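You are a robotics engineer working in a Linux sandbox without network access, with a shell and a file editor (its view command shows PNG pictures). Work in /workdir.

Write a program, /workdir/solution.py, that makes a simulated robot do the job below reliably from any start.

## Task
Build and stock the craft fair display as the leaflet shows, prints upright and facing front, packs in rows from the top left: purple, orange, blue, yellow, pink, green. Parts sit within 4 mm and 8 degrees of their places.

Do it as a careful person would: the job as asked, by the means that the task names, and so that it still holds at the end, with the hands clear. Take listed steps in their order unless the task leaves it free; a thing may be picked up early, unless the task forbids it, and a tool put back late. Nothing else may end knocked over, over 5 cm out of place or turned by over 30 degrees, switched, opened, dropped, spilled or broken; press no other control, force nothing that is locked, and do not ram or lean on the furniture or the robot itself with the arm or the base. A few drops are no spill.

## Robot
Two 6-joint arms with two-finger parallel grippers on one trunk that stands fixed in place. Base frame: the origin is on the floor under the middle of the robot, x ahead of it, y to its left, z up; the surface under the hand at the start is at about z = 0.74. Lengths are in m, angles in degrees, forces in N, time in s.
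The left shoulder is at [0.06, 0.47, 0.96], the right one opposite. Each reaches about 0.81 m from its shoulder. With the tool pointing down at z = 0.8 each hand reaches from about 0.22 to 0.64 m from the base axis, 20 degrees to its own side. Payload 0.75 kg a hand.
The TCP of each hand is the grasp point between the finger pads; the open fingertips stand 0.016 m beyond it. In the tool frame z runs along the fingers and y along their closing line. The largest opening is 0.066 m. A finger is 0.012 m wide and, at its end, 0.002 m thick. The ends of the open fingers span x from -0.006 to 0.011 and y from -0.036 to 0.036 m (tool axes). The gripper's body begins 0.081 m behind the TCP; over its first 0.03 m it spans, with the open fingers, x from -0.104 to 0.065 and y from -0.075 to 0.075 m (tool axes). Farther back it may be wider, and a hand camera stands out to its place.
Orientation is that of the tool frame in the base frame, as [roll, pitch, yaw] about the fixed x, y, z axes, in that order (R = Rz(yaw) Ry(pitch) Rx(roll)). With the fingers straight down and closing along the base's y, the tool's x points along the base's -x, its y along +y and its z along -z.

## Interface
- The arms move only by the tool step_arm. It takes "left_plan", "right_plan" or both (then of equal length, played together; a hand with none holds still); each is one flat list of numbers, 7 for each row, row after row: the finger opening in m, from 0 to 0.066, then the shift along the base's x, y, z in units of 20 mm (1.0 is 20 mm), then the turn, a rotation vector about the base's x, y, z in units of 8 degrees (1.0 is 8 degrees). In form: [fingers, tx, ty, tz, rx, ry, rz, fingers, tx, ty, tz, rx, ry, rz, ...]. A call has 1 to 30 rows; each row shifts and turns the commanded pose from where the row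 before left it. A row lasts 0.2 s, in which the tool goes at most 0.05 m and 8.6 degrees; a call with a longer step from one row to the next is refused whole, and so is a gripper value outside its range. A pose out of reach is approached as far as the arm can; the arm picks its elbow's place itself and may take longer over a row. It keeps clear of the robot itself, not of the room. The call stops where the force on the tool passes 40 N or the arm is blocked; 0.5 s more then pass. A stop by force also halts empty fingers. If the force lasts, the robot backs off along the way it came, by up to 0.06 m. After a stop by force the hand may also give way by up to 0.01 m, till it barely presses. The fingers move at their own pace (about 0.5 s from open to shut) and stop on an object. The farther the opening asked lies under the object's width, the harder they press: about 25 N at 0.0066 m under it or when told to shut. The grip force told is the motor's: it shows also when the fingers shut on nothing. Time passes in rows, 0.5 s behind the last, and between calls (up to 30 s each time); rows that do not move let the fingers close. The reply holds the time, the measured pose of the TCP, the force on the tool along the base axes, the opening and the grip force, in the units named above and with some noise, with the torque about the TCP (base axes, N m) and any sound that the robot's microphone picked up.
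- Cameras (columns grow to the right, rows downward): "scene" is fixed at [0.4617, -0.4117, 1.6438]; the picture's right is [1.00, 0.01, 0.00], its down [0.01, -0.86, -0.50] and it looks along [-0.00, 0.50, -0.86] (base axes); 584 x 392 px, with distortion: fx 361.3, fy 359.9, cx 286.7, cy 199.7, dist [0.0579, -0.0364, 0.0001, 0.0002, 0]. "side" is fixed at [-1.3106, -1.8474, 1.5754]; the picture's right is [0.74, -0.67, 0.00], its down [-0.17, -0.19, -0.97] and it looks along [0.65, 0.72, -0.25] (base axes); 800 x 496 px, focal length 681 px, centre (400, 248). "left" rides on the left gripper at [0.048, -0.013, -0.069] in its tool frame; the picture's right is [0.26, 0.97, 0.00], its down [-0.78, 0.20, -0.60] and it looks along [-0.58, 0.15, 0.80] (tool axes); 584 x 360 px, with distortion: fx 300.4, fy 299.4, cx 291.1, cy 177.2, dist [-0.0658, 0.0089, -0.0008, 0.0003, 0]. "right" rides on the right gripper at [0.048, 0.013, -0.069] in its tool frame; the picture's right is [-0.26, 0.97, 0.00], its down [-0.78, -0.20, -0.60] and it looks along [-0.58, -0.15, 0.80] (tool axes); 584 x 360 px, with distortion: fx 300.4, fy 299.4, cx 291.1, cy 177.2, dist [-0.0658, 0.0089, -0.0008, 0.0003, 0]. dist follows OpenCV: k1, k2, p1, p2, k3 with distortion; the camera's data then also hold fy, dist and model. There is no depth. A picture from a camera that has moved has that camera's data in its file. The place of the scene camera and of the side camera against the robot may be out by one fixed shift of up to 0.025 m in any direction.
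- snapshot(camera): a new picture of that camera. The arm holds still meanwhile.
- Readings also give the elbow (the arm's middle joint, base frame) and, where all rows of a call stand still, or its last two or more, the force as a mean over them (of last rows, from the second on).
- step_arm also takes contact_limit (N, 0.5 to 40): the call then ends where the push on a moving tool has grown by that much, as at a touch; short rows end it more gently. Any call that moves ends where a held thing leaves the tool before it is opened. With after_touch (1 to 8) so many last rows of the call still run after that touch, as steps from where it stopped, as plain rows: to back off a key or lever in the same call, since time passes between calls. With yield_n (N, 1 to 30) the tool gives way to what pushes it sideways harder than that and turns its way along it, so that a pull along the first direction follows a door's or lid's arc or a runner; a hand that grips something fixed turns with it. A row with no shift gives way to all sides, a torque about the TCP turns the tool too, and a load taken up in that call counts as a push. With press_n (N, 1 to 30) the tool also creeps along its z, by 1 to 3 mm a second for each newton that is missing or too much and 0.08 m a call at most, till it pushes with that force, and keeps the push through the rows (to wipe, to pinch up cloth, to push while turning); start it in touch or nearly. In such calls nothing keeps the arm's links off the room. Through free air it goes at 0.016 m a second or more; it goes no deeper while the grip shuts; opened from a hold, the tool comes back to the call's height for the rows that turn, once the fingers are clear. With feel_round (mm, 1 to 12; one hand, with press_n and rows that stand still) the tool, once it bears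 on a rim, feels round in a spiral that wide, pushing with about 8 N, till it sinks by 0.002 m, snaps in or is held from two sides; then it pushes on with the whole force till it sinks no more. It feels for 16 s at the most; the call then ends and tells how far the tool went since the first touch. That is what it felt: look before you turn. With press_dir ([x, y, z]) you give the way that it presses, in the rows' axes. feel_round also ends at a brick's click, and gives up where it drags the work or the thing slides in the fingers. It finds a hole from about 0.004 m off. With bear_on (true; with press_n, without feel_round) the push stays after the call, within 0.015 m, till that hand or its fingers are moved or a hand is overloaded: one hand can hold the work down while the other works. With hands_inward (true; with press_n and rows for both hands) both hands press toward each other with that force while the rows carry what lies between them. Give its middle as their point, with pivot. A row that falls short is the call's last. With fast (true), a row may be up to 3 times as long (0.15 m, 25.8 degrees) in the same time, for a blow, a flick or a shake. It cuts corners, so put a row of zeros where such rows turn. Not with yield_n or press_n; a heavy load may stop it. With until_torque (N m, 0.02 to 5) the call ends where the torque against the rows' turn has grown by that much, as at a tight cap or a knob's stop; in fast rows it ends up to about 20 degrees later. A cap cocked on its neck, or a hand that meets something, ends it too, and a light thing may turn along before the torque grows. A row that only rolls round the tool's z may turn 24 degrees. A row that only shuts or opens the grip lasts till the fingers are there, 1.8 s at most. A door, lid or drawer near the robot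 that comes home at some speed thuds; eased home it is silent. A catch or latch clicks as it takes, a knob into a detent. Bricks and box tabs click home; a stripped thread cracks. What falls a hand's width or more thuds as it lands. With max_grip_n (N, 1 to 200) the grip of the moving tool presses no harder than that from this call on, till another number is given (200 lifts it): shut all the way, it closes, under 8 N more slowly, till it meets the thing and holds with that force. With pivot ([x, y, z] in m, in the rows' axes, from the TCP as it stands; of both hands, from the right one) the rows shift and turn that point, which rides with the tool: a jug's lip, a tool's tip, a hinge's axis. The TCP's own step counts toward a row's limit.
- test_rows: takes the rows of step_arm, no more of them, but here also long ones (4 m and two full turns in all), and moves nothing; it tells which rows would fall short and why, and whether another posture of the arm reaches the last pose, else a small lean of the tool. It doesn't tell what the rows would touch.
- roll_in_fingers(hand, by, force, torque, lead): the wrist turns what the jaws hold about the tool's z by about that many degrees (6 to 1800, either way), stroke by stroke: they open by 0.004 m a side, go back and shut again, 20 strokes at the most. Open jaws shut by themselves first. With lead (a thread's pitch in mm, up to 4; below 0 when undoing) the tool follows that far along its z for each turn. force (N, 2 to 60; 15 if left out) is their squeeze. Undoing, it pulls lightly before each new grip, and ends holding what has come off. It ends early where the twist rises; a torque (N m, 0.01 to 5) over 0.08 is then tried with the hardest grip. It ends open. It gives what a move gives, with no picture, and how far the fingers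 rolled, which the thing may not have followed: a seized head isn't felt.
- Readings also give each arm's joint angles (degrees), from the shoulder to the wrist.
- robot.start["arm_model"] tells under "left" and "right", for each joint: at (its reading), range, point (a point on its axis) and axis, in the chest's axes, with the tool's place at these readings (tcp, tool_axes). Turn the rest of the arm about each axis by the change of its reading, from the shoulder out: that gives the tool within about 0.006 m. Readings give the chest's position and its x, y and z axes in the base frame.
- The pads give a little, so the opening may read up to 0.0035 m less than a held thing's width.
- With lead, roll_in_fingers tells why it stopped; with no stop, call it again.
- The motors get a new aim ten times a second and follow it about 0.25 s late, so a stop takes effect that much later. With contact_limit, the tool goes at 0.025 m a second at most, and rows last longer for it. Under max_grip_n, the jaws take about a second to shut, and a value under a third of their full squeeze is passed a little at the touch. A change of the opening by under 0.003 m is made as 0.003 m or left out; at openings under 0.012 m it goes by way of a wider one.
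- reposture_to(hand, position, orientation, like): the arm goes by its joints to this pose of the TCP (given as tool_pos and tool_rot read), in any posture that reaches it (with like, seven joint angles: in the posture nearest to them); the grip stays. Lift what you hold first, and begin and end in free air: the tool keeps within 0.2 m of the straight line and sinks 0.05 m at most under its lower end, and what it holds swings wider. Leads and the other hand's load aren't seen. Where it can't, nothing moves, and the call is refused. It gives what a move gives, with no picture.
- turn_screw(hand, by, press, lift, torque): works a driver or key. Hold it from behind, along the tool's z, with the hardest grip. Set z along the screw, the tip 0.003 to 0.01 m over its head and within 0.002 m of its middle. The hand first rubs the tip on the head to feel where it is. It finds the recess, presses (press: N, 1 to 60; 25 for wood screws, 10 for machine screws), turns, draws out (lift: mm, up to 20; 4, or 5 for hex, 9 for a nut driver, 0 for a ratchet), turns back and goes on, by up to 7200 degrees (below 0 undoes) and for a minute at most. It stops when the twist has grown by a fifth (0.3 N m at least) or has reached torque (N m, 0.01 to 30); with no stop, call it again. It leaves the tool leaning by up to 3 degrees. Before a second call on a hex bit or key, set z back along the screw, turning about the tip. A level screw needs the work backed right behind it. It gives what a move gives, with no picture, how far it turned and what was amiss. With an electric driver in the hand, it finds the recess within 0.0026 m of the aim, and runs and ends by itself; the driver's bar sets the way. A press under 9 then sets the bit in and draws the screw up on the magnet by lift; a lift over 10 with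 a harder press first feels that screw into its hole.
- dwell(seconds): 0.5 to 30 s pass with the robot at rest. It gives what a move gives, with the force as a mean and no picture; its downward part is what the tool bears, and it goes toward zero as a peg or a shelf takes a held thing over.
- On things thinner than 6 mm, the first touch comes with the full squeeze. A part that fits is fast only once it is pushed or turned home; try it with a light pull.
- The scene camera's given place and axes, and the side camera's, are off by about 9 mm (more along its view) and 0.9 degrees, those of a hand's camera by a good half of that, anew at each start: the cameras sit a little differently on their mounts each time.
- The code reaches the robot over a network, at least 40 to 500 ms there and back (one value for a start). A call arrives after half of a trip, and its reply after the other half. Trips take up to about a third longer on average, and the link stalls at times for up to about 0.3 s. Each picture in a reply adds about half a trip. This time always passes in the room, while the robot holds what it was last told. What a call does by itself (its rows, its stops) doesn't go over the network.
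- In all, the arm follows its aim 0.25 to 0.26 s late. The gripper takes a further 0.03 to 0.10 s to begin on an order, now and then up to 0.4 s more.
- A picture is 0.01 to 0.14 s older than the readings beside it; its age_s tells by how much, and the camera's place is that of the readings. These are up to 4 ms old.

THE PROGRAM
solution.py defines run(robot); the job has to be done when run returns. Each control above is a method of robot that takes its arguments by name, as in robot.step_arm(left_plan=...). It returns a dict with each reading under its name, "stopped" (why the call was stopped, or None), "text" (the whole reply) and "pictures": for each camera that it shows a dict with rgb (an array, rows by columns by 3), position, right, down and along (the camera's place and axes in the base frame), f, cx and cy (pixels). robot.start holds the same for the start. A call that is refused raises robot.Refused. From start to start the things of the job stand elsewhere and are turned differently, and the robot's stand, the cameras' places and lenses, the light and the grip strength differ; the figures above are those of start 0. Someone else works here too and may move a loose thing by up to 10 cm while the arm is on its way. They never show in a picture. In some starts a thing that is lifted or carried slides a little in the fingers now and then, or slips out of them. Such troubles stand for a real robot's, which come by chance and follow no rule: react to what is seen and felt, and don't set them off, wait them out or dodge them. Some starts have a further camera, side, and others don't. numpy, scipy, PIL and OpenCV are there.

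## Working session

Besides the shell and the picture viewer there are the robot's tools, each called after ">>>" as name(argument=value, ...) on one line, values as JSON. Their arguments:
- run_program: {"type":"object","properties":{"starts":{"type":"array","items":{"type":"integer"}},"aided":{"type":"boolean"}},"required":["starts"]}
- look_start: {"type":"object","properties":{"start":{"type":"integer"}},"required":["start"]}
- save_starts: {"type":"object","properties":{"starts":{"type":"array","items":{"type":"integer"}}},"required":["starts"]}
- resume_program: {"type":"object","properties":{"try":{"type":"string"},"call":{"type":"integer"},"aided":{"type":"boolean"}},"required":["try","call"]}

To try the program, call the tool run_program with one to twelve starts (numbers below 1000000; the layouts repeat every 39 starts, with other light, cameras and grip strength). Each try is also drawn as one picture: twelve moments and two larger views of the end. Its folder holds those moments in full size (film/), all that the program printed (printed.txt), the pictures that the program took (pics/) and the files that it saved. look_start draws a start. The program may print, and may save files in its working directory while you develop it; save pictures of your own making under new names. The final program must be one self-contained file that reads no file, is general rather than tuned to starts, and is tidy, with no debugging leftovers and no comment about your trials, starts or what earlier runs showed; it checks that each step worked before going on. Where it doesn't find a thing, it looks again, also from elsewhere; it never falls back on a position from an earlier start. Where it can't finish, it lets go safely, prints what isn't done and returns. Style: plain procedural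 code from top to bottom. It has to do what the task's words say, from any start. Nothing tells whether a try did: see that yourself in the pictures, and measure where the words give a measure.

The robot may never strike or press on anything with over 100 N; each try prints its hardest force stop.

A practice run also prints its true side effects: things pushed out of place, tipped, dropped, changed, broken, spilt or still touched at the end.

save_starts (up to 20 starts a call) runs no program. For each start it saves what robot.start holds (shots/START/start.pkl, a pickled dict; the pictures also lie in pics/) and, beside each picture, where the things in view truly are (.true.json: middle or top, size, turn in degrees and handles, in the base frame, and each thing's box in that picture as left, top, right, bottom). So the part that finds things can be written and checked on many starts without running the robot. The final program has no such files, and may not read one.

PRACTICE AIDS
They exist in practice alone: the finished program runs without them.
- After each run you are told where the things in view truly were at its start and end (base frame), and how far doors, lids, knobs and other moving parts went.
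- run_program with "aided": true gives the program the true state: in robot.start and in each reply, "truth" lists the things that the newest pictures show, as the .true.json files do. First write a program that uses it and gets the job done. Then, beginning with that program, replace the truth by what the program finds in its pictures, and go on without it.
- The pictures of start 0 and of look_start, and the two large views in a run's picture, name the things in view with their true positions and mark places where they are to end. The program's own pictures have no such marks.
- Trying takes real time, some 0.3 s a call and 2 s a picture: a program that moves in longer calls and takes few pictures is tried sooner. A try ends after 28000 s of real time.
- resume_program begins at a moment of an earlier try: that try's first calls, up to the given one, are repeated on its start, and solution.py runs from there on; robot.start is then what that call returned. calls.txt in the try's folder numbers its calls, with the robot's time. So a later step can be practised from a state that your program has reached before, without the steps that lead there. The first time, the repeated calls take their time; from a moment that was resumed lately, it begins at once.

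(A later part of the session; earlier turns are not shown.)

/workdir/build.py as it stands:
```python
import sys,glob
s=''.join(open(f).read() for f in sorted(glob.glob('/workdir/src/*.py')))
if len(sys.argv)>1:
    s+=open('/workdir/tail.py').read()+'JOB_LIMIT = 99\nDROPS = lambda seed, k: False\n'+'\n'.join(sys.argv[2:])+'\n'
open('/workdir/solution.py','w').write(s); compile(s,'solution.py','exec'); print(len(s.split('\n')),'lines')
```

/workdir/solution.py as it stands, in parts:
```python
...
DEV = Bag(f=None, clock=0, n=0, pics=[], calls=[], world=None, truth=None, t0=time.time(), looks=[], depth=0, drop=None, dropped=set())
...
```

```bash
cd /workdir; python build.py; grep -v "^ *[0-9.]* *play\|look#" runs/050_start219/log.txt | cut -c1-220 | head -120
```

```text
2605 lines
   0.0 GET_CLEAR  real 1
 546.5        REFUTED side 1 stored 0.02/57
 546.5        REFUTED side 2 stored 0.02/58
 551.2        REFUTED side 1 stored 0.17/47
 551.2        REFUTED side 1 stored 0.02/43
 551.2        REFUTED side 2 stored 0.08/52
 555.2        REFUTED side 1 stored 0.07/46
 558.5        REFUTED side 1 stored 0.10/40
 558.5        REFUTED side 2 stored 0.03/71
 562.5        REFUTED side 2 stored 0.02/54
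 562.5 TAKE_STOCK
 562.5 LOOK_ROUND side 1 real 40
 569.6   STOPPED stopped in row 17 (left hand): the arm was blocked (hand on something outside); the commanded pose is now the measured one
 569.6 SETBACK in look_round stopped: stopped in row 17 (left hand): the arm was blocked (hand on something outside); the commanded pose is now the measured one
 569.6 GET_CLEAR  real 46
 569.6 TAKE_STOCK
 574.4        REFUTED sign stored 0.00/31
 578.7 LOOK_ROUND side 1 real 60
 606.2 LOOK_ROUND sign real 160
 726.7   stock 269s [('side 1', 'missing', None), ('side 2', 'missing', None), ('shelf 1', 'missing', None), ('shelf 2', 'missing', None), ('shelf 3', 'missing', None), ('sign', 'missing', None)]
 726.7         spray loose [-179.  -182.5    0.7] [ 0.1  0.4 71.6]
 726.7 DO_JOB left side real 451
 726.7 SETBACK in do_job the part is not found
 726.7 GET_CLEAR  real 451
 726.7 TAKE_STOCK
 764.6   BASE MOVED [ 3.6 -6.1  0.   0.  -0.  -2.3]
 764.6 LOOK_ROUND side 1 real 481
 805.3 LOOK_ROUND sign real 551
 929.4   stock 258s [('side 2', 'missing', None), ('shelf 2', 'missing', None), ('shelf 3', 'missing', None), ('sign', 'missing', None)]
 929.4         side 1 placed [  0.4 -90.5   3.2] [ 0.   5.3 -2.4]
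 929.4         shelf 1 loose [-40.4  -5.6  23.9] [  2.1  -1.5 175.4]
 929.4         spray loose [-179.  -183.     0.3] [-0.1  0.2 71.3]
 929.4 DO_JOB left side real 910
 929.4 PICK_UP shelf 1 left cost 6.3 lean0 sink0 w20 p[ 0  0 15] a[ 0. -0. -1.] c[ 0.  1. -0.] real 911
 964.5        shelf 1 loose 1.00/117 at [-43.8  -3.   23.7  -1.8  -2.  176.9] moved [ 3.6 -2.2 -0.2  0.1 -1.   1.5] [  0. -44. -44. -44.]
 964.5        spray loose 0.00/0 at [-179.  -183.     0.3    0.2    0.1   71.3] moved [0. 0. 0. 0. 0. 0.]
 973.7 PUT_IN left lean0 sink0 w20 p[ 0  4 14] a[ 0.    0.01 -1.  ] c[0.   1.   0.01] to [-162.  321.    0.] real 947
 987.2        shelf 1 held 0.99/193 at [-166.7  330.2   26.2    1.6   -0.7    1.6] moved [ 0.3 -0.5 -1.5  1.7 -0.6  0.9] slip [-4.9 -0.   0.2 -0.6  0.9 -0.8] [  0. -71. -71. -71.]
 995.7        shelf 1 held 0.99/187 at [-163.2  321.7    0.4    0.2   -0.3   -0.2] moved [-0.1 -0.1  0.1  0.1 -0.4 -0.3] slip [-5.2 -0.   0.4 -1.1  1.  -0.6] [  0. -90. -90. -90.]
 999.7        shelf 1 loose 0.98/248 at [-162.8  321.2    0.6    0.2   -0.8   -0.3] moved [ 0.3 -0.4  0.2  0.  -0.5 -0.1] [   0. -103. -103. -103.]
 999.7 DO_JOB left side real 986
 999.7 SETBACK in do_job the part is not found
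 999.7 GET_CLEAR  real 987
 999.7 TAKE_STOCK
1010.8        REFUTED side 1 placed 0.19/42
1010.8   BASE MOVED [ 3.  -5.3  0.  -0.  -0.  -2.7]
1010.8 LOOK_ROUND side 2 real 1002
1022.2        REFUTED side 1 placed 0.14/37
1026.2        REFUTED side 1 placed 0.16/61
1038.7        REFUTED side 1 placed 0.03/31
1050.8 LOOK_ROUND sign real 1053
1154.8   stock 112s [('shelf 2', 'missing', None), ('shelf 3', 'missing', None)]
1154.8         side 1 placed [ -0.2 -89.9   2.9] [-0.1 -4.6 -2.7]
1154.8         side 2 placed [ 7.6 79.7  3. ] [ 0.1 -4.2 -2.5]
1154.8         shelf 1 loose [-162.9  320.5    0.9] [-0.1  0.1 -0.3]
1154.8         sign loose [ 80.8 313.3  21.9] [-111.7    0.1   -0.1]
1154.8         spray loose [-179.1 -183.    -0. ] [ 0.   0.2 71.4]
1154.8 DO_JOB left side real 1243
1154.8 SETBACK in do_job no way to take the part
1154.8 GET_CLEAR  real 1243
1154.8 TAKE_STOCK
1234.1 LOOK_ROUND sign real 1360
1282.4   stock 78s [('shelf 2', 'missing', None), ('shelf 3', 'missing', None)]
1282.4         side 1 placed [ -0.2 -89.9   2.9] [-0.1 -4.6 -2.7]
1282.4         side 2 placed [ 7.6 79.7  3. ] [ 0.1 -4.2 -2.5]
1282.4         shelf 1 loose [-162.7  320.4   -0.1] [-0.1  0.3 -0.2]
1282.4         spray loose [-178.7 -182.5   -0.7] [-0.5 -0.2 70.9]
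1282.4 DO_JOB left side real 1448
1282.4 SETBACK in do_job no way to take the part
1282.4 GET_CLEAR  real 1448
1282.4 TAKE_STOCK
1387.7   stock 69s [('shelf 2', 'missing', None), ('shelf 3', 'missing', None)]
1387.7         side 1 placed [ -0.2 -89.9   2.9] [-0.1 -4.6 -2.7]
1387.7         side 2 placed [ 7.6 79.7  3. ] [ 0.1 -4.2 -2.5]
1387.7         shelf 1 loose [-163.1  320.5    1.1] [ 0.1  0.5 -0.2]
1387.7         spray loose [-179.  -183.2    0. ] [ 0.1 -0.2 71.4]
1387.7 DO_JOB left side real 1641
1387.7 SETBACK in do_job no way to take the part
1387.7 GET_CLEAR  real 1642
1387.7 TAKE_STOCK
1477.4   stock 57s [('shelf 2', 'missing', None), ('shelf 3', 'missing', None)]
1477.4         side 1 placed [ -0.2 -89.9   2.9] [-0.1 -4.6 -2.7]
1477.4         side 2 placed [ 7.6 79.7  3. ] [ 0.1 -4.2 -2.5]
1477.4         shelf 1 loose [-161.3  320.5   -1.6] [-2.   0.4 -0.1]
1477.4         spray loose [-179.  -183.1   -0. ] [ 0.  -0.1 71.1]
1477.4 DO_JOB left side real 1793
1477.4 SETBACK in do_job no way to take the part
1477.4 GET_CLEAR  real 1793
1477.4 TAKE_STOCK
1529.3        REFUTED sign placed 0.32/28
1555.5   stock 51s [('shelf 3', 'missing', None)]
1555.5         side 1 placed [ -0.2 -89.9   2.9] [-0.1 -4.6 -2.7]
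1555.5         side 2 placed [ 7.6 79.7  3. ] [ 0.1 -4.2 -2.5]
1555.5         shelf 1 loose [-162.9  320.2    0.6] [-0.3  0.1 -0.2]
1555.5         shelf 2 loose [ 221.6 -355.1   11.8] [-176.7    0.3  178.9]
1555.5         spray loose [-179.1 -182.9   -0.4] [-0.1  0.  71.1]
1555.5 GET_CLEAR  real 1931
1581.0 left errors [-0.69  0.16 -0.14 -0.11 -0.08 -0.03 -0.2  -0.41 -0.24  0.15  0.47  4.15  0.   -0.08 -0.07 -0.17 -0.06  0.  ] mount [ 1.   -0.08 -3.96  0.38  0.06  0.66] board [497.47  56.99 753.83  -0.06  -0.56   0.1
1581.0 right errors [-1.14  0.27 -0.07  0.07 -0.17  0.03 -0.38  0.3   0.47  3.65 -0.78  4.97 -0.    0.04 -0.06 -0.2  -0.07  0.  ] mount [-5.13 -1.02 -2.64 -0.1  -0.01  0.24] board [487.08  63.36 741.65  -0.24   0.49   0.
```

View /workdir/runs/050_start219/film.png

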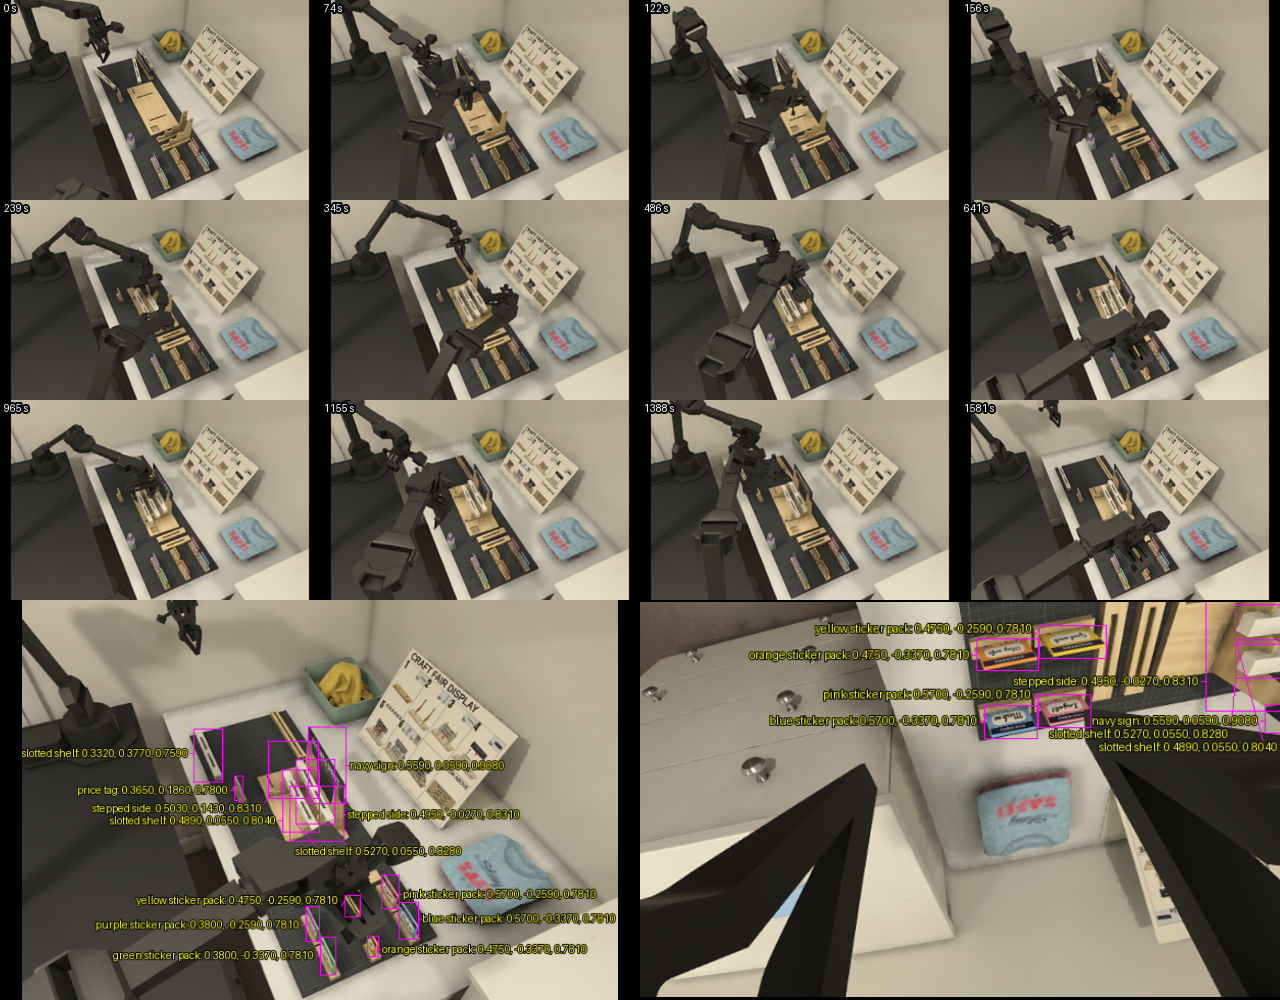

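```bash
cd /workdir && python build.py && python unused.py; awk 'length>140' solution.py | wc -l; grep -c "DEV\|pickle\|open(" solution.py; cp solution.py /tmp/final_051.py; rm -rf /tmp/src_051; cp -r src /tmp/src_051
```

```text
2605 lines
unused arg spray_guesses kind
longest 140 12
0
0
```

>>> run_program(starts=[230,231,232,233,234,235,236,237,238,239])

```text
start 230: the program ran to its end; ended at 727 s after 384 calls; force stops 0; side effects: none; picture: runs/051_start230/film.png
truly, at the start (base frame, m): stepped side middle [0.511, -0.149, 0.831], turned -90.0 degrees; stepped side middle [0.511, -0.197, 0.831], turned -90.0 degrees; slotted shelf middle [0.368, 0.408, 0.759], turned 85.0 degrees; slotted shelf middle [0.435, 0.368, 0.759], turned -90.0 degrees; slotted shelf middle [0.482, 0.354, 0.759], turned 85.0 degrees; navy sign middle [0.58, 0.366, 0.782], turned -90.0 degrees; pink sticker pack middle [0.57, -0.259, 0.781], turned -90.0 degrees; green sticker pack middle [0.38, -0.337, 0.781], turned -90.0 degrees; blue sticker pack middle [0.57, -0.337, 0.781], turned -90.0 degrees; yellow sticker pack middle [0.475, -0.259, 0.781], turned -90.0 degrees; purple sticker pack middle [0.38, -0.259, 0.781], turned -90.0 degrees; orange sticker pack middle [0.475, -0.337, 0.781], turned -90.0 degrees; price tag middle [0.365, 0.186, 0.78], turned -90.0 degrees; purple tester spray middle [0.327, 0.054, 0.799], turned 60.0 degrees; display base middle [0.495, 0.056, 0.755], turned -90.0 degrees; display board middle [0.465, 0.056, 0.752], turned -90.0 degrees
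truly, at the end (base frame, m): stepped side middle [0.496, 0.141, 0.831], turned -90.0 degrees; stepped side middle [0.496, -0.029, 0.831], turned -90.0 degrees; slotted shelf middle [0.524, 0.056, 0.828], turned 90.0 degrees; slotted shelf middle [0.486, 0.055, 0.804], turned -90.0 degrees; slotted shelf middle [0.448, 0.055, 0.78], turned 90.0 degrees; navy sign middle [0.555, 0.056, 0.908], turned -90.0 degrees; pink sticker pack middle [0.449, 0.094, 0.808], turned -90.0 degrees; green sticker pack middle [0.448, 0.015, 0.808], turned -90.0 degrees; blue sticker pack middle [0.486, 0.095, 0.832], turned -90.0 degrees; yellow sticker pack middle [0.487, 0.016, 0.832], turned -90.0 degrees; purple sticker pack middle [0.524, 0.096, 0.856], turned -90.0 degrees; orange sticker pack middle [0.525, 0.017, 0.856], turned -90.0 degrees; price tag middle [0.447, 0.197, 0.78], turned -90.0 degrees; purple tester spray middle [0.454, -0.093, 0.803], turned -90.0 degrees
The display is built and stocked.

start 231: the program ran to its end; ended at 745 s after 369 calls; force stops 0; side effects: none; picture: runs/051_start231/film.png
truly, at the start (base frame, m): stepped side middle [0.511, -0.149, 0.831], turned -90.0 degrees; stepped side middle [0.511, -0.197, 0.831], turned -90.0 degrees; slotted shelf middle [0.357, 0.422, 0.759], turned -114.0 degrees; slotted shelf middle [0.435, 0.368, 0.759], turned -90.0 degrees; slotted shelf middle [0.49, 0.366, 0.759], turned -92.0 degrees; navy sign middle [0.58, 0.366, 0.782], turned -90.0 degrees; pink sticker pack middle [0.57, -0.259, 0.781], turned -90.0 degrees; green sticker pack middle [0.38, -0.337, 0.781], turned -90.0 degrees; blue sticker pack middle [0.57, -0.337, 0.781], turned -90.0 degrees; yellow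 sticker pack middle [0.475, -0.259, 0.781], turned -90.0 degrees; purple sticker pack middle [0.38, -0.259, 0.781], turned -90.0 degrees; orange sticker pack middle [0.475, -0.337, 0.781], turned -90.0 degrees; price tag middle [0.365, 0.186, 0.78], turned -90.0 degrees; purple tester spray middle [0.532, -0.267, 0.799], turned 1.0 degrees; display base middle [0.495, 0.056, 0.755], turned -90.0 degrees; display board middle [0.465, 0.056, 0.752], turned -90.0 degrees
truly, at the end (base frame, m): stepped side middle [0.496, 0.141, 0.831], turned -90.0 degrees; stepped side middle [0.496, -0.029, 0.831], turned -90.0 degrees; slotted shelf middle [0.448, 0.056, 0.78], turned -90.0 degrees; slotted shelf middle [0.524, 0.056, 0.828], turned -90.0 degrees; slotted shelf middle [0.486, 0.056, 0.804], turned -90.0 degrees; navy sign middle [0.556, 0.056, 0.908], turned -90.0 degrees; pink sticker pack middle [0.448, 0.095, 0.808], turned -90.0 degrees; green sticker pack middle [0.449, 0.017, 0.808], turned -90.0 degrees; blue sticker pack middle [0.487, 0.095, 0.832], turned -90.0 degrees; yellow sticker pack middle [0.487, 0.017, 0.832], turned -90.0 degrees; purple sticker pack middle [0.525, 0.095, 0.856], turned -90.0 degrees; orange sticker pack middle [0.524, 0.016, 0.856], turned -90.0 degrees; price tag middle [0.448, 0.197, 0.78], turned -90.0 degrees; purple tester spray middle [0.454, -0.093, 0.803], turned -90.0 degrees
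The display is built and stocked.

start 232: the program ran to its end; ended at 801 s after 380 calls; force stops 0; side effects: none; picture: runs/051_start232/film.png
truly, at the start (base frame, m): stepped side middle [0.511, -0.149, 0.831], turned -90.0 degrees; stepped side middle [0.511, -0.197, 0.831], turned -90.0 degrees; slotted shelf middle [0.316, 0.427, 0.759], turned -99.0 degrees; slotted shelf middle [0.443, 0.422, 0.759], turned 91.0 degrees; slotted shelf middle [0.521, 0.359, 0.759], turned 82.0 degrees; navy sign middle [0.58, 0.366, 0.782], turned -90.0 degrees; pink sticker pack middle [0.57, -0.259, 0.781], turned -90.0 degrees; green sticker pack middle [0.38, -0.337, 0.781], turned -90.0 degrees; blue sticker pack middle [0.57, -0.337, 0.781], turned -90.0 degrees; yellow sticker pack middle [0.475, -0.259, 0.781], turned -90.0 degrees; purple sticker pack middle [0.38, -0.259, 0.781], turned -90.0 degrees; orange sticker pack middle [0.475, -0.337, 0.781], turned -90.0 degrees; price tag middle [0.365, 0.186, 0.78], turned -90.0 degrees; purple tester spray middle [0.38, 0.013, 0.799], turned 98.0 degrees; display board middle [0.465, 0.056, 0.752], turned -90.0 degrees; display base middle [0.495, 0.056, 0.755], turned -90.0 degrees
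truly, at the end (base frame, m): stepped side middle [0.496, 0.141, 0.831], turned -90.0 degrees; stepped side middle [0.496, -0.029, 0.831], turned -90.0 degrees; slotted shelf middle [0.524, 0.057, 0.828], turned -90.0 degrees; slotted shelf middle [0.486, 0.056, 0.804], turned 90.0 degrees; slotted shelf middle [0.448, 0.055, 0.78], turned 90.0 degrees; navy sign middle [0.555, 0.056, 0.908], turned -90.0 degrees; pink sticker pack middle [0.448, 0.094, 0.808], turned -90.0 degrees; green sticker pack middle [0.447, 0.016, 0.808], turned -90.0 degrees; blue sticker pack middle [0.486, 0.096, 0.832], turned -90.0 degrees; yellow sticker pack middle [0.486, 0.016, 0.832], turned -90.0 degrees; purple sticker pack middle [0.524, 0.097, 0.856], turned -90.0 degrees; orange sticker pack middle [0.525, 0.016, 0.856], turned -90.0 degrees; price tag middle [0.447, 0.196, 0.78], turned -90.0 degrees; purple tester spray middle [0.453, -0.094, 0.803], turned -90.0 degrees
The display is built and stocked.

start 233: the program ran to its end; ended at 738 s after 390 calls; force stops 0; side effects: none; picture: runs/051_start233/film.png
truly, at the start (base frame, m): stepped side middle [0.511, -0.149, 0.831], turned -90.0 degrees; stepped side middle [0.511, -0.197, 0.831], turned -90.0 degrees; slotted shelf middle [0.322, 0.171, 0.759], turned 84.0 degrees; slotted shelf middle [0.366, 0.391, 0.759], turned -128.0 degrees; slotted shelf middle [0.631, 0.313, 0.758], turned 79.0 degrees; navy sign middle [0.58, 0.366, 0.782], turned -90.0 degrees; pink sticker pack middle [0.57, -0.259, 0.781], turned -90.0 degrees; green sticker pack middle [0.38, -0.337, 0.781], turned -90.0 degrees; blue sticker pack middle [0.57, -0.337, 0.781], turned -90.0 degrees; yellow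 sticker pack middle [0.475, -0.259, 0.781], turned -90.0 degrees; purple sticker pack middle [0.38, -0.259, 0.781], turned -90.0 degrees; orange sticker pack middle [0.475, -0.337, 0.781], turned -90.0 degrees; price tag middle [0.365, 0.186, 0.78], turned -90.0 degrees; purple tester spray middle [0.384, -0.175, 0.799], turned 11.0 degrees; display board middle [0.465, 0.056, 0.752], turned -90.0 degrees; display base middle [0.495, 0.056, 0.755], turned -90.0 degrees
truly, at the end (base frame, m): stepped side middle [0.496, -0.029, 0.831], turned -90.0 degrees; stepped side middle [0.496, 0.141, 0.831], turned -90.0 degrees; slotted shelf middle [0.523, 0.057, 0.828], turned -90.0 degrees; slotted shelf middle [0.485, 0.056, 0.804], turned -90.0 degrees; slotted shelf middle [0.447, 0.057, 0.78], turned 90.0 degrees; navy sign middle [0.556, 0.056, 0.908], turned -90.0 degrees; pink sticker pack middle [0.448, 0.097, 0.808], turned -90.0 degrees; green sticker pack middle [0.447, 0.018, 0.808], turned -90.0 degrees; blue sticker pack middle [0.486, 0.096, 0.832], turned -90.0 degrees; yellow sticker pack middle [0.485, 0.017, 0.832], turned -90.0 degrees; purple sticker pack middle [0.523, 0.096, 0.856], turned -90.0 degrees; orange sticker pack middle [0.523, 0.018, 0.856], turned -90.0 degrees; price tag middle [0.447, 0.197, 0.78], turned -90.0 degrees; purple tester spray middle [0.454, -0.093, 0.803], turned -90.0 degrees
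The display is built and stocked.

start 234: the program ran to its end; ended at 727 s after 420 calls; force stops 0; side effects: none; picture: runs/051_start234/film.png
truly, at the start (base frame, m): stepped side middle [0.511, -0.099, 0.831], turned -90.0 degrees; stepped side middle [0.511, -0.147, 0.831], turned -90.0 degrees; slotted shelf middle [0.332, 0.396, 0.759], turned -97.0 degrees; slotted shelf middle [0.435, 0.418, 0.759], turned -90.0 degrees; slotted shelf middle [0.607, 0.356, 0.759], turned 90.0 degrees; navy sign middle [0.58, 0.416, 0.782], turned -90.0 degrees; pink sticker pack middle [0.57, -0.209, 0.781], turned -90.0 degrees; green sticker pack middle [0.38, -0.287, 0.781], turned -90.0 degrees; blue sticker pack middle [0.57, -0.287, 0.781], turned -90.0 degrees; yellow sticker pack middle [0.475, -0.209, 0.781], turned -90.0 degrees; purple sticker pack middle [0.38, -0.209, 0.781], turned -90.0 degrees; orange sticker pack middle [0.475, -0.287, 0.781], turned -90.0 degrees; price tag middle [0.365, 0.236, 0.78], turned -90.0 degrees; purple tester spray middle [0.307, 0.189, 0.799], turned -157.0 degrees; display base middle [0.495, 0.106, 0.755], turned -90.0 degrees; display board middle [0.465, 0.106, 0.752], turned -90.0 degrees
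truly, at the end (base frame, m): stepped side middle [0.495, 0.191, 0.831], turned -90.0 degrees; stepped side middle [0.495, 0.021, 0.831], turned -90.0 degrees; slotted shelf middle [0.485, 0.106, 0.804], turned -90.0 degrees; slotted shelf middle [0.447, 0.105, 0.78], turned -90.0 degrees; slotted shelf middle [0.523, 0.105, 0.828], turned -90.0 degrees; navy sign middle [0.555, 0.105, 0.908], turned -90.0 degrees; pink sticker pack middle [0.448, 0.144, 0.808], turned -90.0 degrees; green sticker pack middle [0.447, 0.065, 0.808], turned -90.0 degrees; blue sticker pack middle [0.486, 0.146, 0.832], turned -90.0 degrees; yellow sticker pack middle [0.486, 0.066, 0.832], turned -90.0 degrees; purple sticker pack middle [0.523, 0.145, 0.856], turned -90.0 degrees; orange sticker pack middle [0.524, 0.066, 0.856], turned -90.0 degrees; price tag middle [0.447, 0.247, 0.78], turned -90.0 degrees; purple tester spray middle [0.453, -0.043, 0.803], turned -90.0 degrees
The display is built and stocked.

start 235: the program ran to its end; ended at 726 s after 391 calls; force stops 0; side effects: none; picture: runs/051_start235/film.png
truly, at the start (base frame, m): stepped side middle [0.511, -0.149, 0.831], turned -90.0 degrees; stepped side middle [0.511, -0.197, 0.831], turned -90.0 degrees; slotted shelf middle [0.38, 0.37, 0.759], turned -88.0 degrees; slotted shelf middle [0.435, 0.368, 0.759], turned -90.0 degrees; slotted shelf middle [0.49, 0.366, 0.759], turned -92.0 degrees; navy sign middle [0.58, 0.366, 0.782], turned -90.0 degrees; pink sticker pack middle [0.57, -0.259, 0.781], turned -90.0 degrees; green sticker pack middle [0.38, -0.337, 0.781], turned -90.0 degrees; blue sticker pack middle [0.57, -0.337, 0.781], turned -90.0 degrees; yellow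 sticker pack middle [0.475, -0.259, 0.781], turned -90.0 degrees; purple sticker pack middle [0.38, -0.259, 0.781], turned -90.0 degrees; orange sticker pack middle [0.475, -0.337, 0.781], turned -90.0 degrees; price tag middle [0.365, 0.186, 0.78], turned -90.0 degrees; purple tester spray middle [0.344, -0.214, 0.799], turned 93.0 degrees; display board middle [0.465, 0.056, 0.752], turned -90.0 degrees; display base middle [0.495, 0.056, 0.755], turned -90.0 degrees
truly, at the end (base frame, m): stepped side middle [0.496, -0.029, 0.831], turned -90.0 degrees; stepped side middle [0.496, 0.141, 0.831], turned -90.0 degrees; slotted shelf middle [0.524, 0.057, 0.828], turned -90.0 degrees; slotted shelf middle [0.486, 0.056, 0.804], turned -90.0 degrees; slotted shelf middle [0.448, 0.057, 0.78], turned -90.0 degrees; navy sign middle [0.556, 0.056, 0.908], turned -90.0 degrees; pink sticker pack middle [0.449, 0.097, 0.808], turned -90.0 degrees; green sticker pack middle [0.449, 0.018, 0.808], turned -90.0 degrees; blue sticker pack middle [0.487, 0.095, 0.832], turned -90.0 degrees; yellow sticker pack middle [0.486, 0.016, 0.832], turned -90.0 degrees; purple sticker pack middle [0.524, 0.096, 0.856], turned -90.0 degrees; orange sticker pack middle [0.524, 0.017, 0.856], turned -90.0 degrees; price tag middle [0.447, 0.197, 0.78], turned -90.0 degrees; purple tester spray middle [0.453, -0.093, 0.803], turned -90.0 degrees
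The display is built and stocked.

start 236: the program ran to its end; ended at 670 s after 371 calls; force stops 0; side effects: none; picture: runs/051_start236/film.png
truly, at the start (base frame, m): stepped side middle [0.511, -0.149, 0.831], turned -90.0 degrees; stepped side middle [0.511, -0.197, 0.831], turned -90.0 degrees; slotted shelf middle [0.38, 0.37, 0.759], turned -88.0 degrees; slotted shelf middle [0.325, 0.27, 0.759], turned -95.0 degrees; slotted shelf middle [0.469, 0.467, 0.759], turned -103.0 degrees; navy sign middle [0.58, 0.366, 0.782], turned -90.0 degrees; pink sticker pack middle [0.57, -0.259, 0.781], turned -90.0 degrees; green sticker pack middle [0.38, -0.337, 0.781], turned -90.0 degrees; blue sticker pack middle [0.57, -0.337, 0.781], turned -90.0 degrees; yellow sticker pack middle [0.475, -0.259, 0.781], turned -90.0 degrees; purple sticker pack middle [0.38, -0.259, 0.781], turned -90.0 degrees; orange sticker pack middle [0.475, -0.337, 0.781], turned -90.0 degrees; price tag middle [0.365, 0.186, 0.78], turned -90.0 degrees; purple tester spray middle [0.354, 0.05, 0.799], turned -18.0 degrees; display board middle [0.465, 0.056, 0.752], turned -90.0 degrees; display base middle [0.495, 0.056, 0.755], turned -90.0 degrees
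truly, at the end (base frame, m): stepped side middle [0.495, 0.141, 0.831], turned -90.0 degrees; stepped side middle [0.495, -0.029, 0.831], turned -90.0 degrees; slotted shelf middle [0.447, 0.055, 0.78], turned -90.0 degrees; slotted shelf middle [0.523, 0.056, 0.828], turned -90.0 degrees; slotted shelf middle [0.485, 0.056, 0.804], turned -90.0 degrees; navy sign middle [0.555, 0.055, 0.908], turned -90.0 degrees; pink sticker pack middle [0.448, 0.094, 0.808], turned -90.0 degrees; green sticker pack middle [0.448, 0.016, 0.808], turned -90.0 degrees; blue sticker pack middle [0.485, 0.096, 0.832], turned -90.0 degrees; yellow sticker pack middle [0.485, 0.016, 0.832], turned -90.0 degrees; purple sticker pack middle [0.523, 0.095, 0.856], turned -90.0 degrees; orange sticker pack middle [0.524, 0.017, 0.856], turned -90.0 degrees; price tag middle [0.447, 0.196, 0.78], turned -90.0 degrees; purple tester spray middle [0.454, -0.093, 0.803], turned -90.0 degrees
The display is built and stocked.

start 237: the program ran to its end; ended at 711 s after 379 calls; force stops 0; side effects: none; picture: runs/051_start237/film.png
truly, at the start (base frame, m): stepped side middle [0.511, -0.149, 0.831], turned -90.0 degrees; stepped side middle [0.511, -0.197, 0.831], turned -90.0 degrees; slotted shelf middle [0.341, 0.382, 0.759], turned 113.0 degrees; slotted shelf middle [0.435, 0.368, 0.759], turned -90.0 degrees; slotted shelf middle [0.49, 0.366, 0.759], turned -92.0 degrees; navy sign middle [0.58, 0.366, 0.782], turned -90.0 degrees; pink sticker pack middle [0.57, -0.259, 0.781], turned -90.0 degrees; green sticker pack middle [0.38, -0.337, 0.781], turned -90.0 degrees; blue sticker pack middle [0.57, -0.337, 0.781], turned -90.0 degrees; yellow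 sticker pack middle [0.475, -0.259, 0.781], turned -90.0 degrees; purple sticker pack middle [0.38, -0.259, 0.781], turned -90.0 degrees; orange sticker pack middle [0.475, -0.337, 0.781], turned -90.0 degrees; price tag middle [0.365, 0.186, 0.78], turned -90.0 degrees; purple tester spray middle [0.317, -0.085, 0.799], turned -83.0 degrees; display board middle [0.465, 0.056, 0.752], turned -90.0 degrees; display base middle [0.495, 0.056, 0.755], turned -90.0 degrees
truly, at the end (base frame, m): stepped side middle [0.497, 0.14, 0.831], turned -90.0 degrees; stepped side middle [0.496, -0.03, 0.831], turned -90.0 degrees; slotted shelf middle [0.525, 0.055, 0.828], turned 90.0 degrees; slotted shelf middle [0.487, 0.055, 0.804], turned -90.0 degrees; slotted shelf middle [0.448, 0.055, 0.78], turned -90.0 degrees; navy sign middle [0.557, 0.056, 0.908], turned -90.0 degrees; pink sticker pack middle [0.448, 0.094, 0.808], turned -90.0 degrees; green sticker pack middle [0.448, 0.015, 0.808], turned -90.0 degrees; blue sticker pack middle [0.487, 0.095, 0.832], turned -90.0 degrees; yellow sticker pack middle [0.487, 0.016, 0.832], turned -90.0 degrees; purple sticker pack middle [0.525, 0.095, 0.856], turned -90.0 degrees; orange sticker pack middle [0.525, 0.015, 0.856], turned -90.0 degrees; price tag middle [0.448, 0.197, 0.78], turned -90.0 degrees; purple tester spray middle [0.453, -0.094, 0.803], turned -91.0 degrees
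The display is built and stocked.

start 238: the program ran to its end; ended at 751 s after 391 calls; force stops 0; side effects: none; picture: runs/051_start238/film.png
truly, at the start (base frame, m): stepped side middle [0.511, -0.149, 0.831], turned -90.0 degrees; stepped side middle [0.511, -0.197, 0.831], turned -90.0 degrees; slotted shelf middle [0.349, 0.371, 0.759], turned 75.0 degrees; slotted shelf middle [0.545, 0.411, 0.759], turned 90.0 degrees; slotted shelf middle [0.623, 0.444, 0.759], turned -95.0 degrees; navy sign middle [0.58, 0.366, 0.782], turned -90.0 degrees; pink sticker pack middle [0.57, -0.259, 0.781], turned -90.0 degrees; green sticker pack middle [0.38, -0.337, 0.781], turned -90.0 degrees; blue sticker pack middle [0.57, -0.337, 0.781], turned -90.0 degrees; yellow sticker pack middle [0.475, -0.259, 0.781], turned -90.0 degrees; purple sticker pack middle [0.38, -0.259, 0.781], turned -90.0 degrees; orange sticker pack middle [0.475, -0.337, 0.781], turned -90.0 degrees; price tag middle [0.365, 0.186, 0.78], turned -90.0 degrees; purple tester spray middle [0.357, -0.11, 0.799], turned -170.0 degrees; display board middle [0.465, 0.056, 0.752], turned -90.0 degrees; display base middle [0.495, 0.056, 0.755], turned -90.0 degrees
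truly, at the end (base frame, m): stepped side middle [0.496, -0.029, 0.831], turned -90.0 degrees; stepped side middle [0.496, 0.141, 0.831], turned -90.0 degrees; slotted shelf middle [0.448, 0.055, 0.78], turned 90.0 degrees; slotted shelf middle [0.486, 0.057, 0.804], turned 90.0 degrees; slotted shelf middle [0.524, 0.057, 0.828], turned -90.0 degrees; navy sign middle [0.556, 0.056, 0.908], turned -90.0 degrees; pink sticker pack middle [0.449, 0.095, 0.808], turned -90.0 degrees; green sticker pack middle [0.449, 0.016, 0.808], turned -90.0 degrees; blue sticker pack middle [0.486, 0.096, 0.832], turned -90.0 degrees; yellow sticker pack middle [0.487, 0.016, 0.832], turned -90.0 degrees; purple sticker pack middle [0.525, 0.097, 0.856], turned -90.0 degrees; orange sticker pack middle [0.525, 0.018, 0.856], turned -90.0 degrees; price tag middle [0.447, 0.197, 0.78], turned -90.0 degrees; purple tester spray middle [0.454, -0.093, 0.803], turned -90.0 degrees
sign: no free way for the left arm
The display is built and stocked.

start 239: the program ran to its end; ended at 800 s after 385 calls; force stops 0; side effects: none; picture: runs/051_start239/film.png
truly, at the start (base frame, m): stepped side middle [0.511, -0.149, 0.831], turned -90.0 degrees; stepped side middle [0.511, -0.197, 0.831], turned -90.0 degrees; slotted shelf middle [0.331, 0.425, 0.759], turned 103.0 degrees; slotted shelf middle [0.435, 0.368, 0.759], turned -90.0 degrees; slotted shelf middle [0.531, 0.39, 0.759], turned -88.0 degrees; navy sign middle [0.58, 0.366, 0.782], turned -90.0 degrees; pink sticker pack middle [0.57, -0.259, 0.781], turned -90.0 degrees; green sticker pack middle [0.38, -0.337, 0.781], turned -90.0 degrees; blue sticker pack middle [0.57, -0.337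, 0.781], turned -90.0 degrees; yellow sticker pack middle [0.475, -0.259, 0.781], turned -90.0 degrees; purple sticker pack middle [0.38, -0.259, 0.781], turned -90.0 degrees; orange sticker pack middle [0.475, -0.337, 0.781], turned -90.0 degrees; price tag middle [0.365, 0.186, 0.78], turned -90.0 degrees; purple tester spray middle [0.309, -0.34, 0.799], turned 142.0 degrees; display base middle [0.495, 0.056, 0.755], turned -90.0 degrees; display board middle [0.465, 0.056, 0.752], turned -90.0 degrees
truly, at the end (base frame, m): stepped side middle [0.495, 0.141, 0.831], turned -90.0 degrees; stepped side middle [0.496, -0.029, 0.831], turned -90.0 degrees; slotted shelf middle [0.484, 0.055, 0.804], turned 90.0 degrees; slotted shelf middle [0.447, 0.055, 0.78], turned -90.0 degrees; slotted shelf middle [0.523, 0.057, 0.828], turned -90.0 degrees; navy sign middle [0.555, 0.057, 0.908], turned -90.0 degrees; pink sticker pack middle [0.447, 0.094, 0.808], turned -90.0 degrees; green sticker pack middle [0.447, 0.015, 0.808], turned -90.0 degrees; blue sticker pack middle [0.485, 0.094, 0.832], turned -90.0 degrees; yellow sticker pack middle [0.485, 0.016, 0.832], turned -90.0 degrees; purple sticker pack middle [0.524, 0.097, 0.856], turned -90.0 degrees; orange sticker pack middle [0.524, 0.016, 0.856], turned -90.0 degrees; price tag middle [0.446, 0.197, 0.78], turned -90.0 degrees; purple tester spray middle [0.454, -0.094, 0.803], turned -90.0 degrees
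The display is built and stocked.
```

View /workdir/runs/051_start238/film.png

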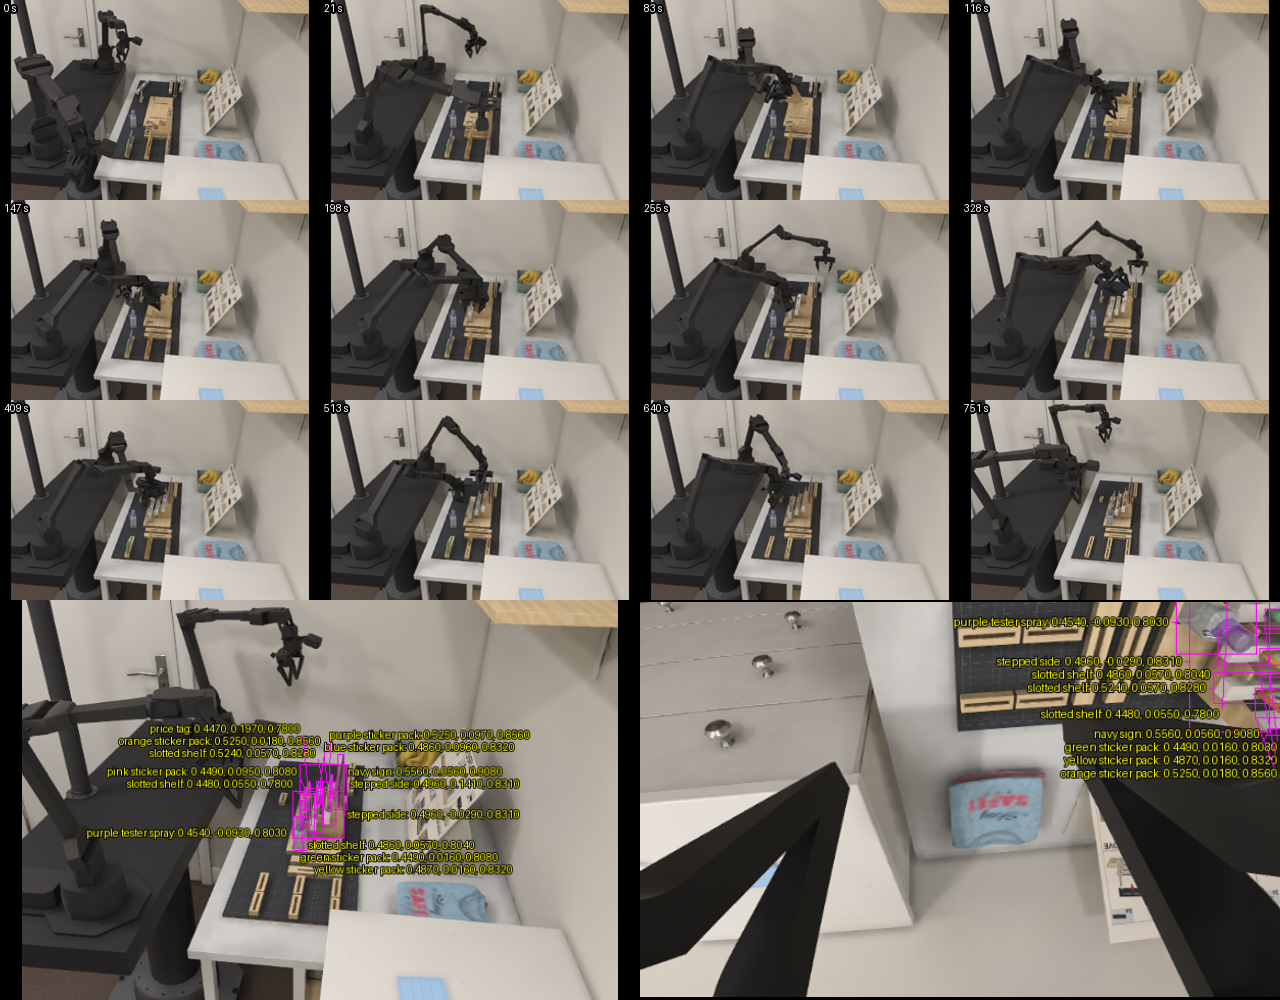

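```bash
cd /workdir; cmp solution.py /tmp/final_051.py && echo same; head -30 solution.py; grep -n "^import\|^from" solution.py; grep -n -i "trial\|debug\|start [0-9]\|earlier run" solution.py; cat runs/051_*/printed.txt | sort | uniq -c
```

```text
same
"""Build and stock the craft fair display.

The scene camera finds the board. The hand cameras then fit the outlines of the kit to their pictures, which gives
the parts' poses and the arms' true places. Each part is picked up, handed over if need be, and lowered into its
slot while the other hand watches. After any setback, and at the end, the whole table is looked over again.
"""
import itertools
from functools import lru_cache
from types import SimpleNamespace as Bag

import cv2
import numpy as np
from scipy.ndimage import gaussian_filter, map_coordinates
from scipy.optimize import least_squares, linear_sum_assignment
from scipy.spatial import ConvexHull
from scipy.spatial.transform import Rotation


# ---------------------------------------------------------------- rigid motions (mm, 4x4)

X, Y, Z = np.eye(3)


def length(v):
    return np.linalg.norm(v, axis=-1)


def unit(v):
    v = np.asarray(v, float)
    return v / (length(v)[..., None] + 1e-12)
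7:import itertools
8:from functools import lru_cache
9:from types import SimpleNamespace as Bag
11:import cv2
12:import numpy as np
13:from scipy.ndimage import gaussian_filter, map_coordinates
14:from scipy.optimize import least_squares, linear_sum_assignment
15:from scipy.spatial import ConvexHull
16:from scipy.spatial.transform import Rotation
     10 The display is built and stocked.
      1 sign: no free way for the left arm
```

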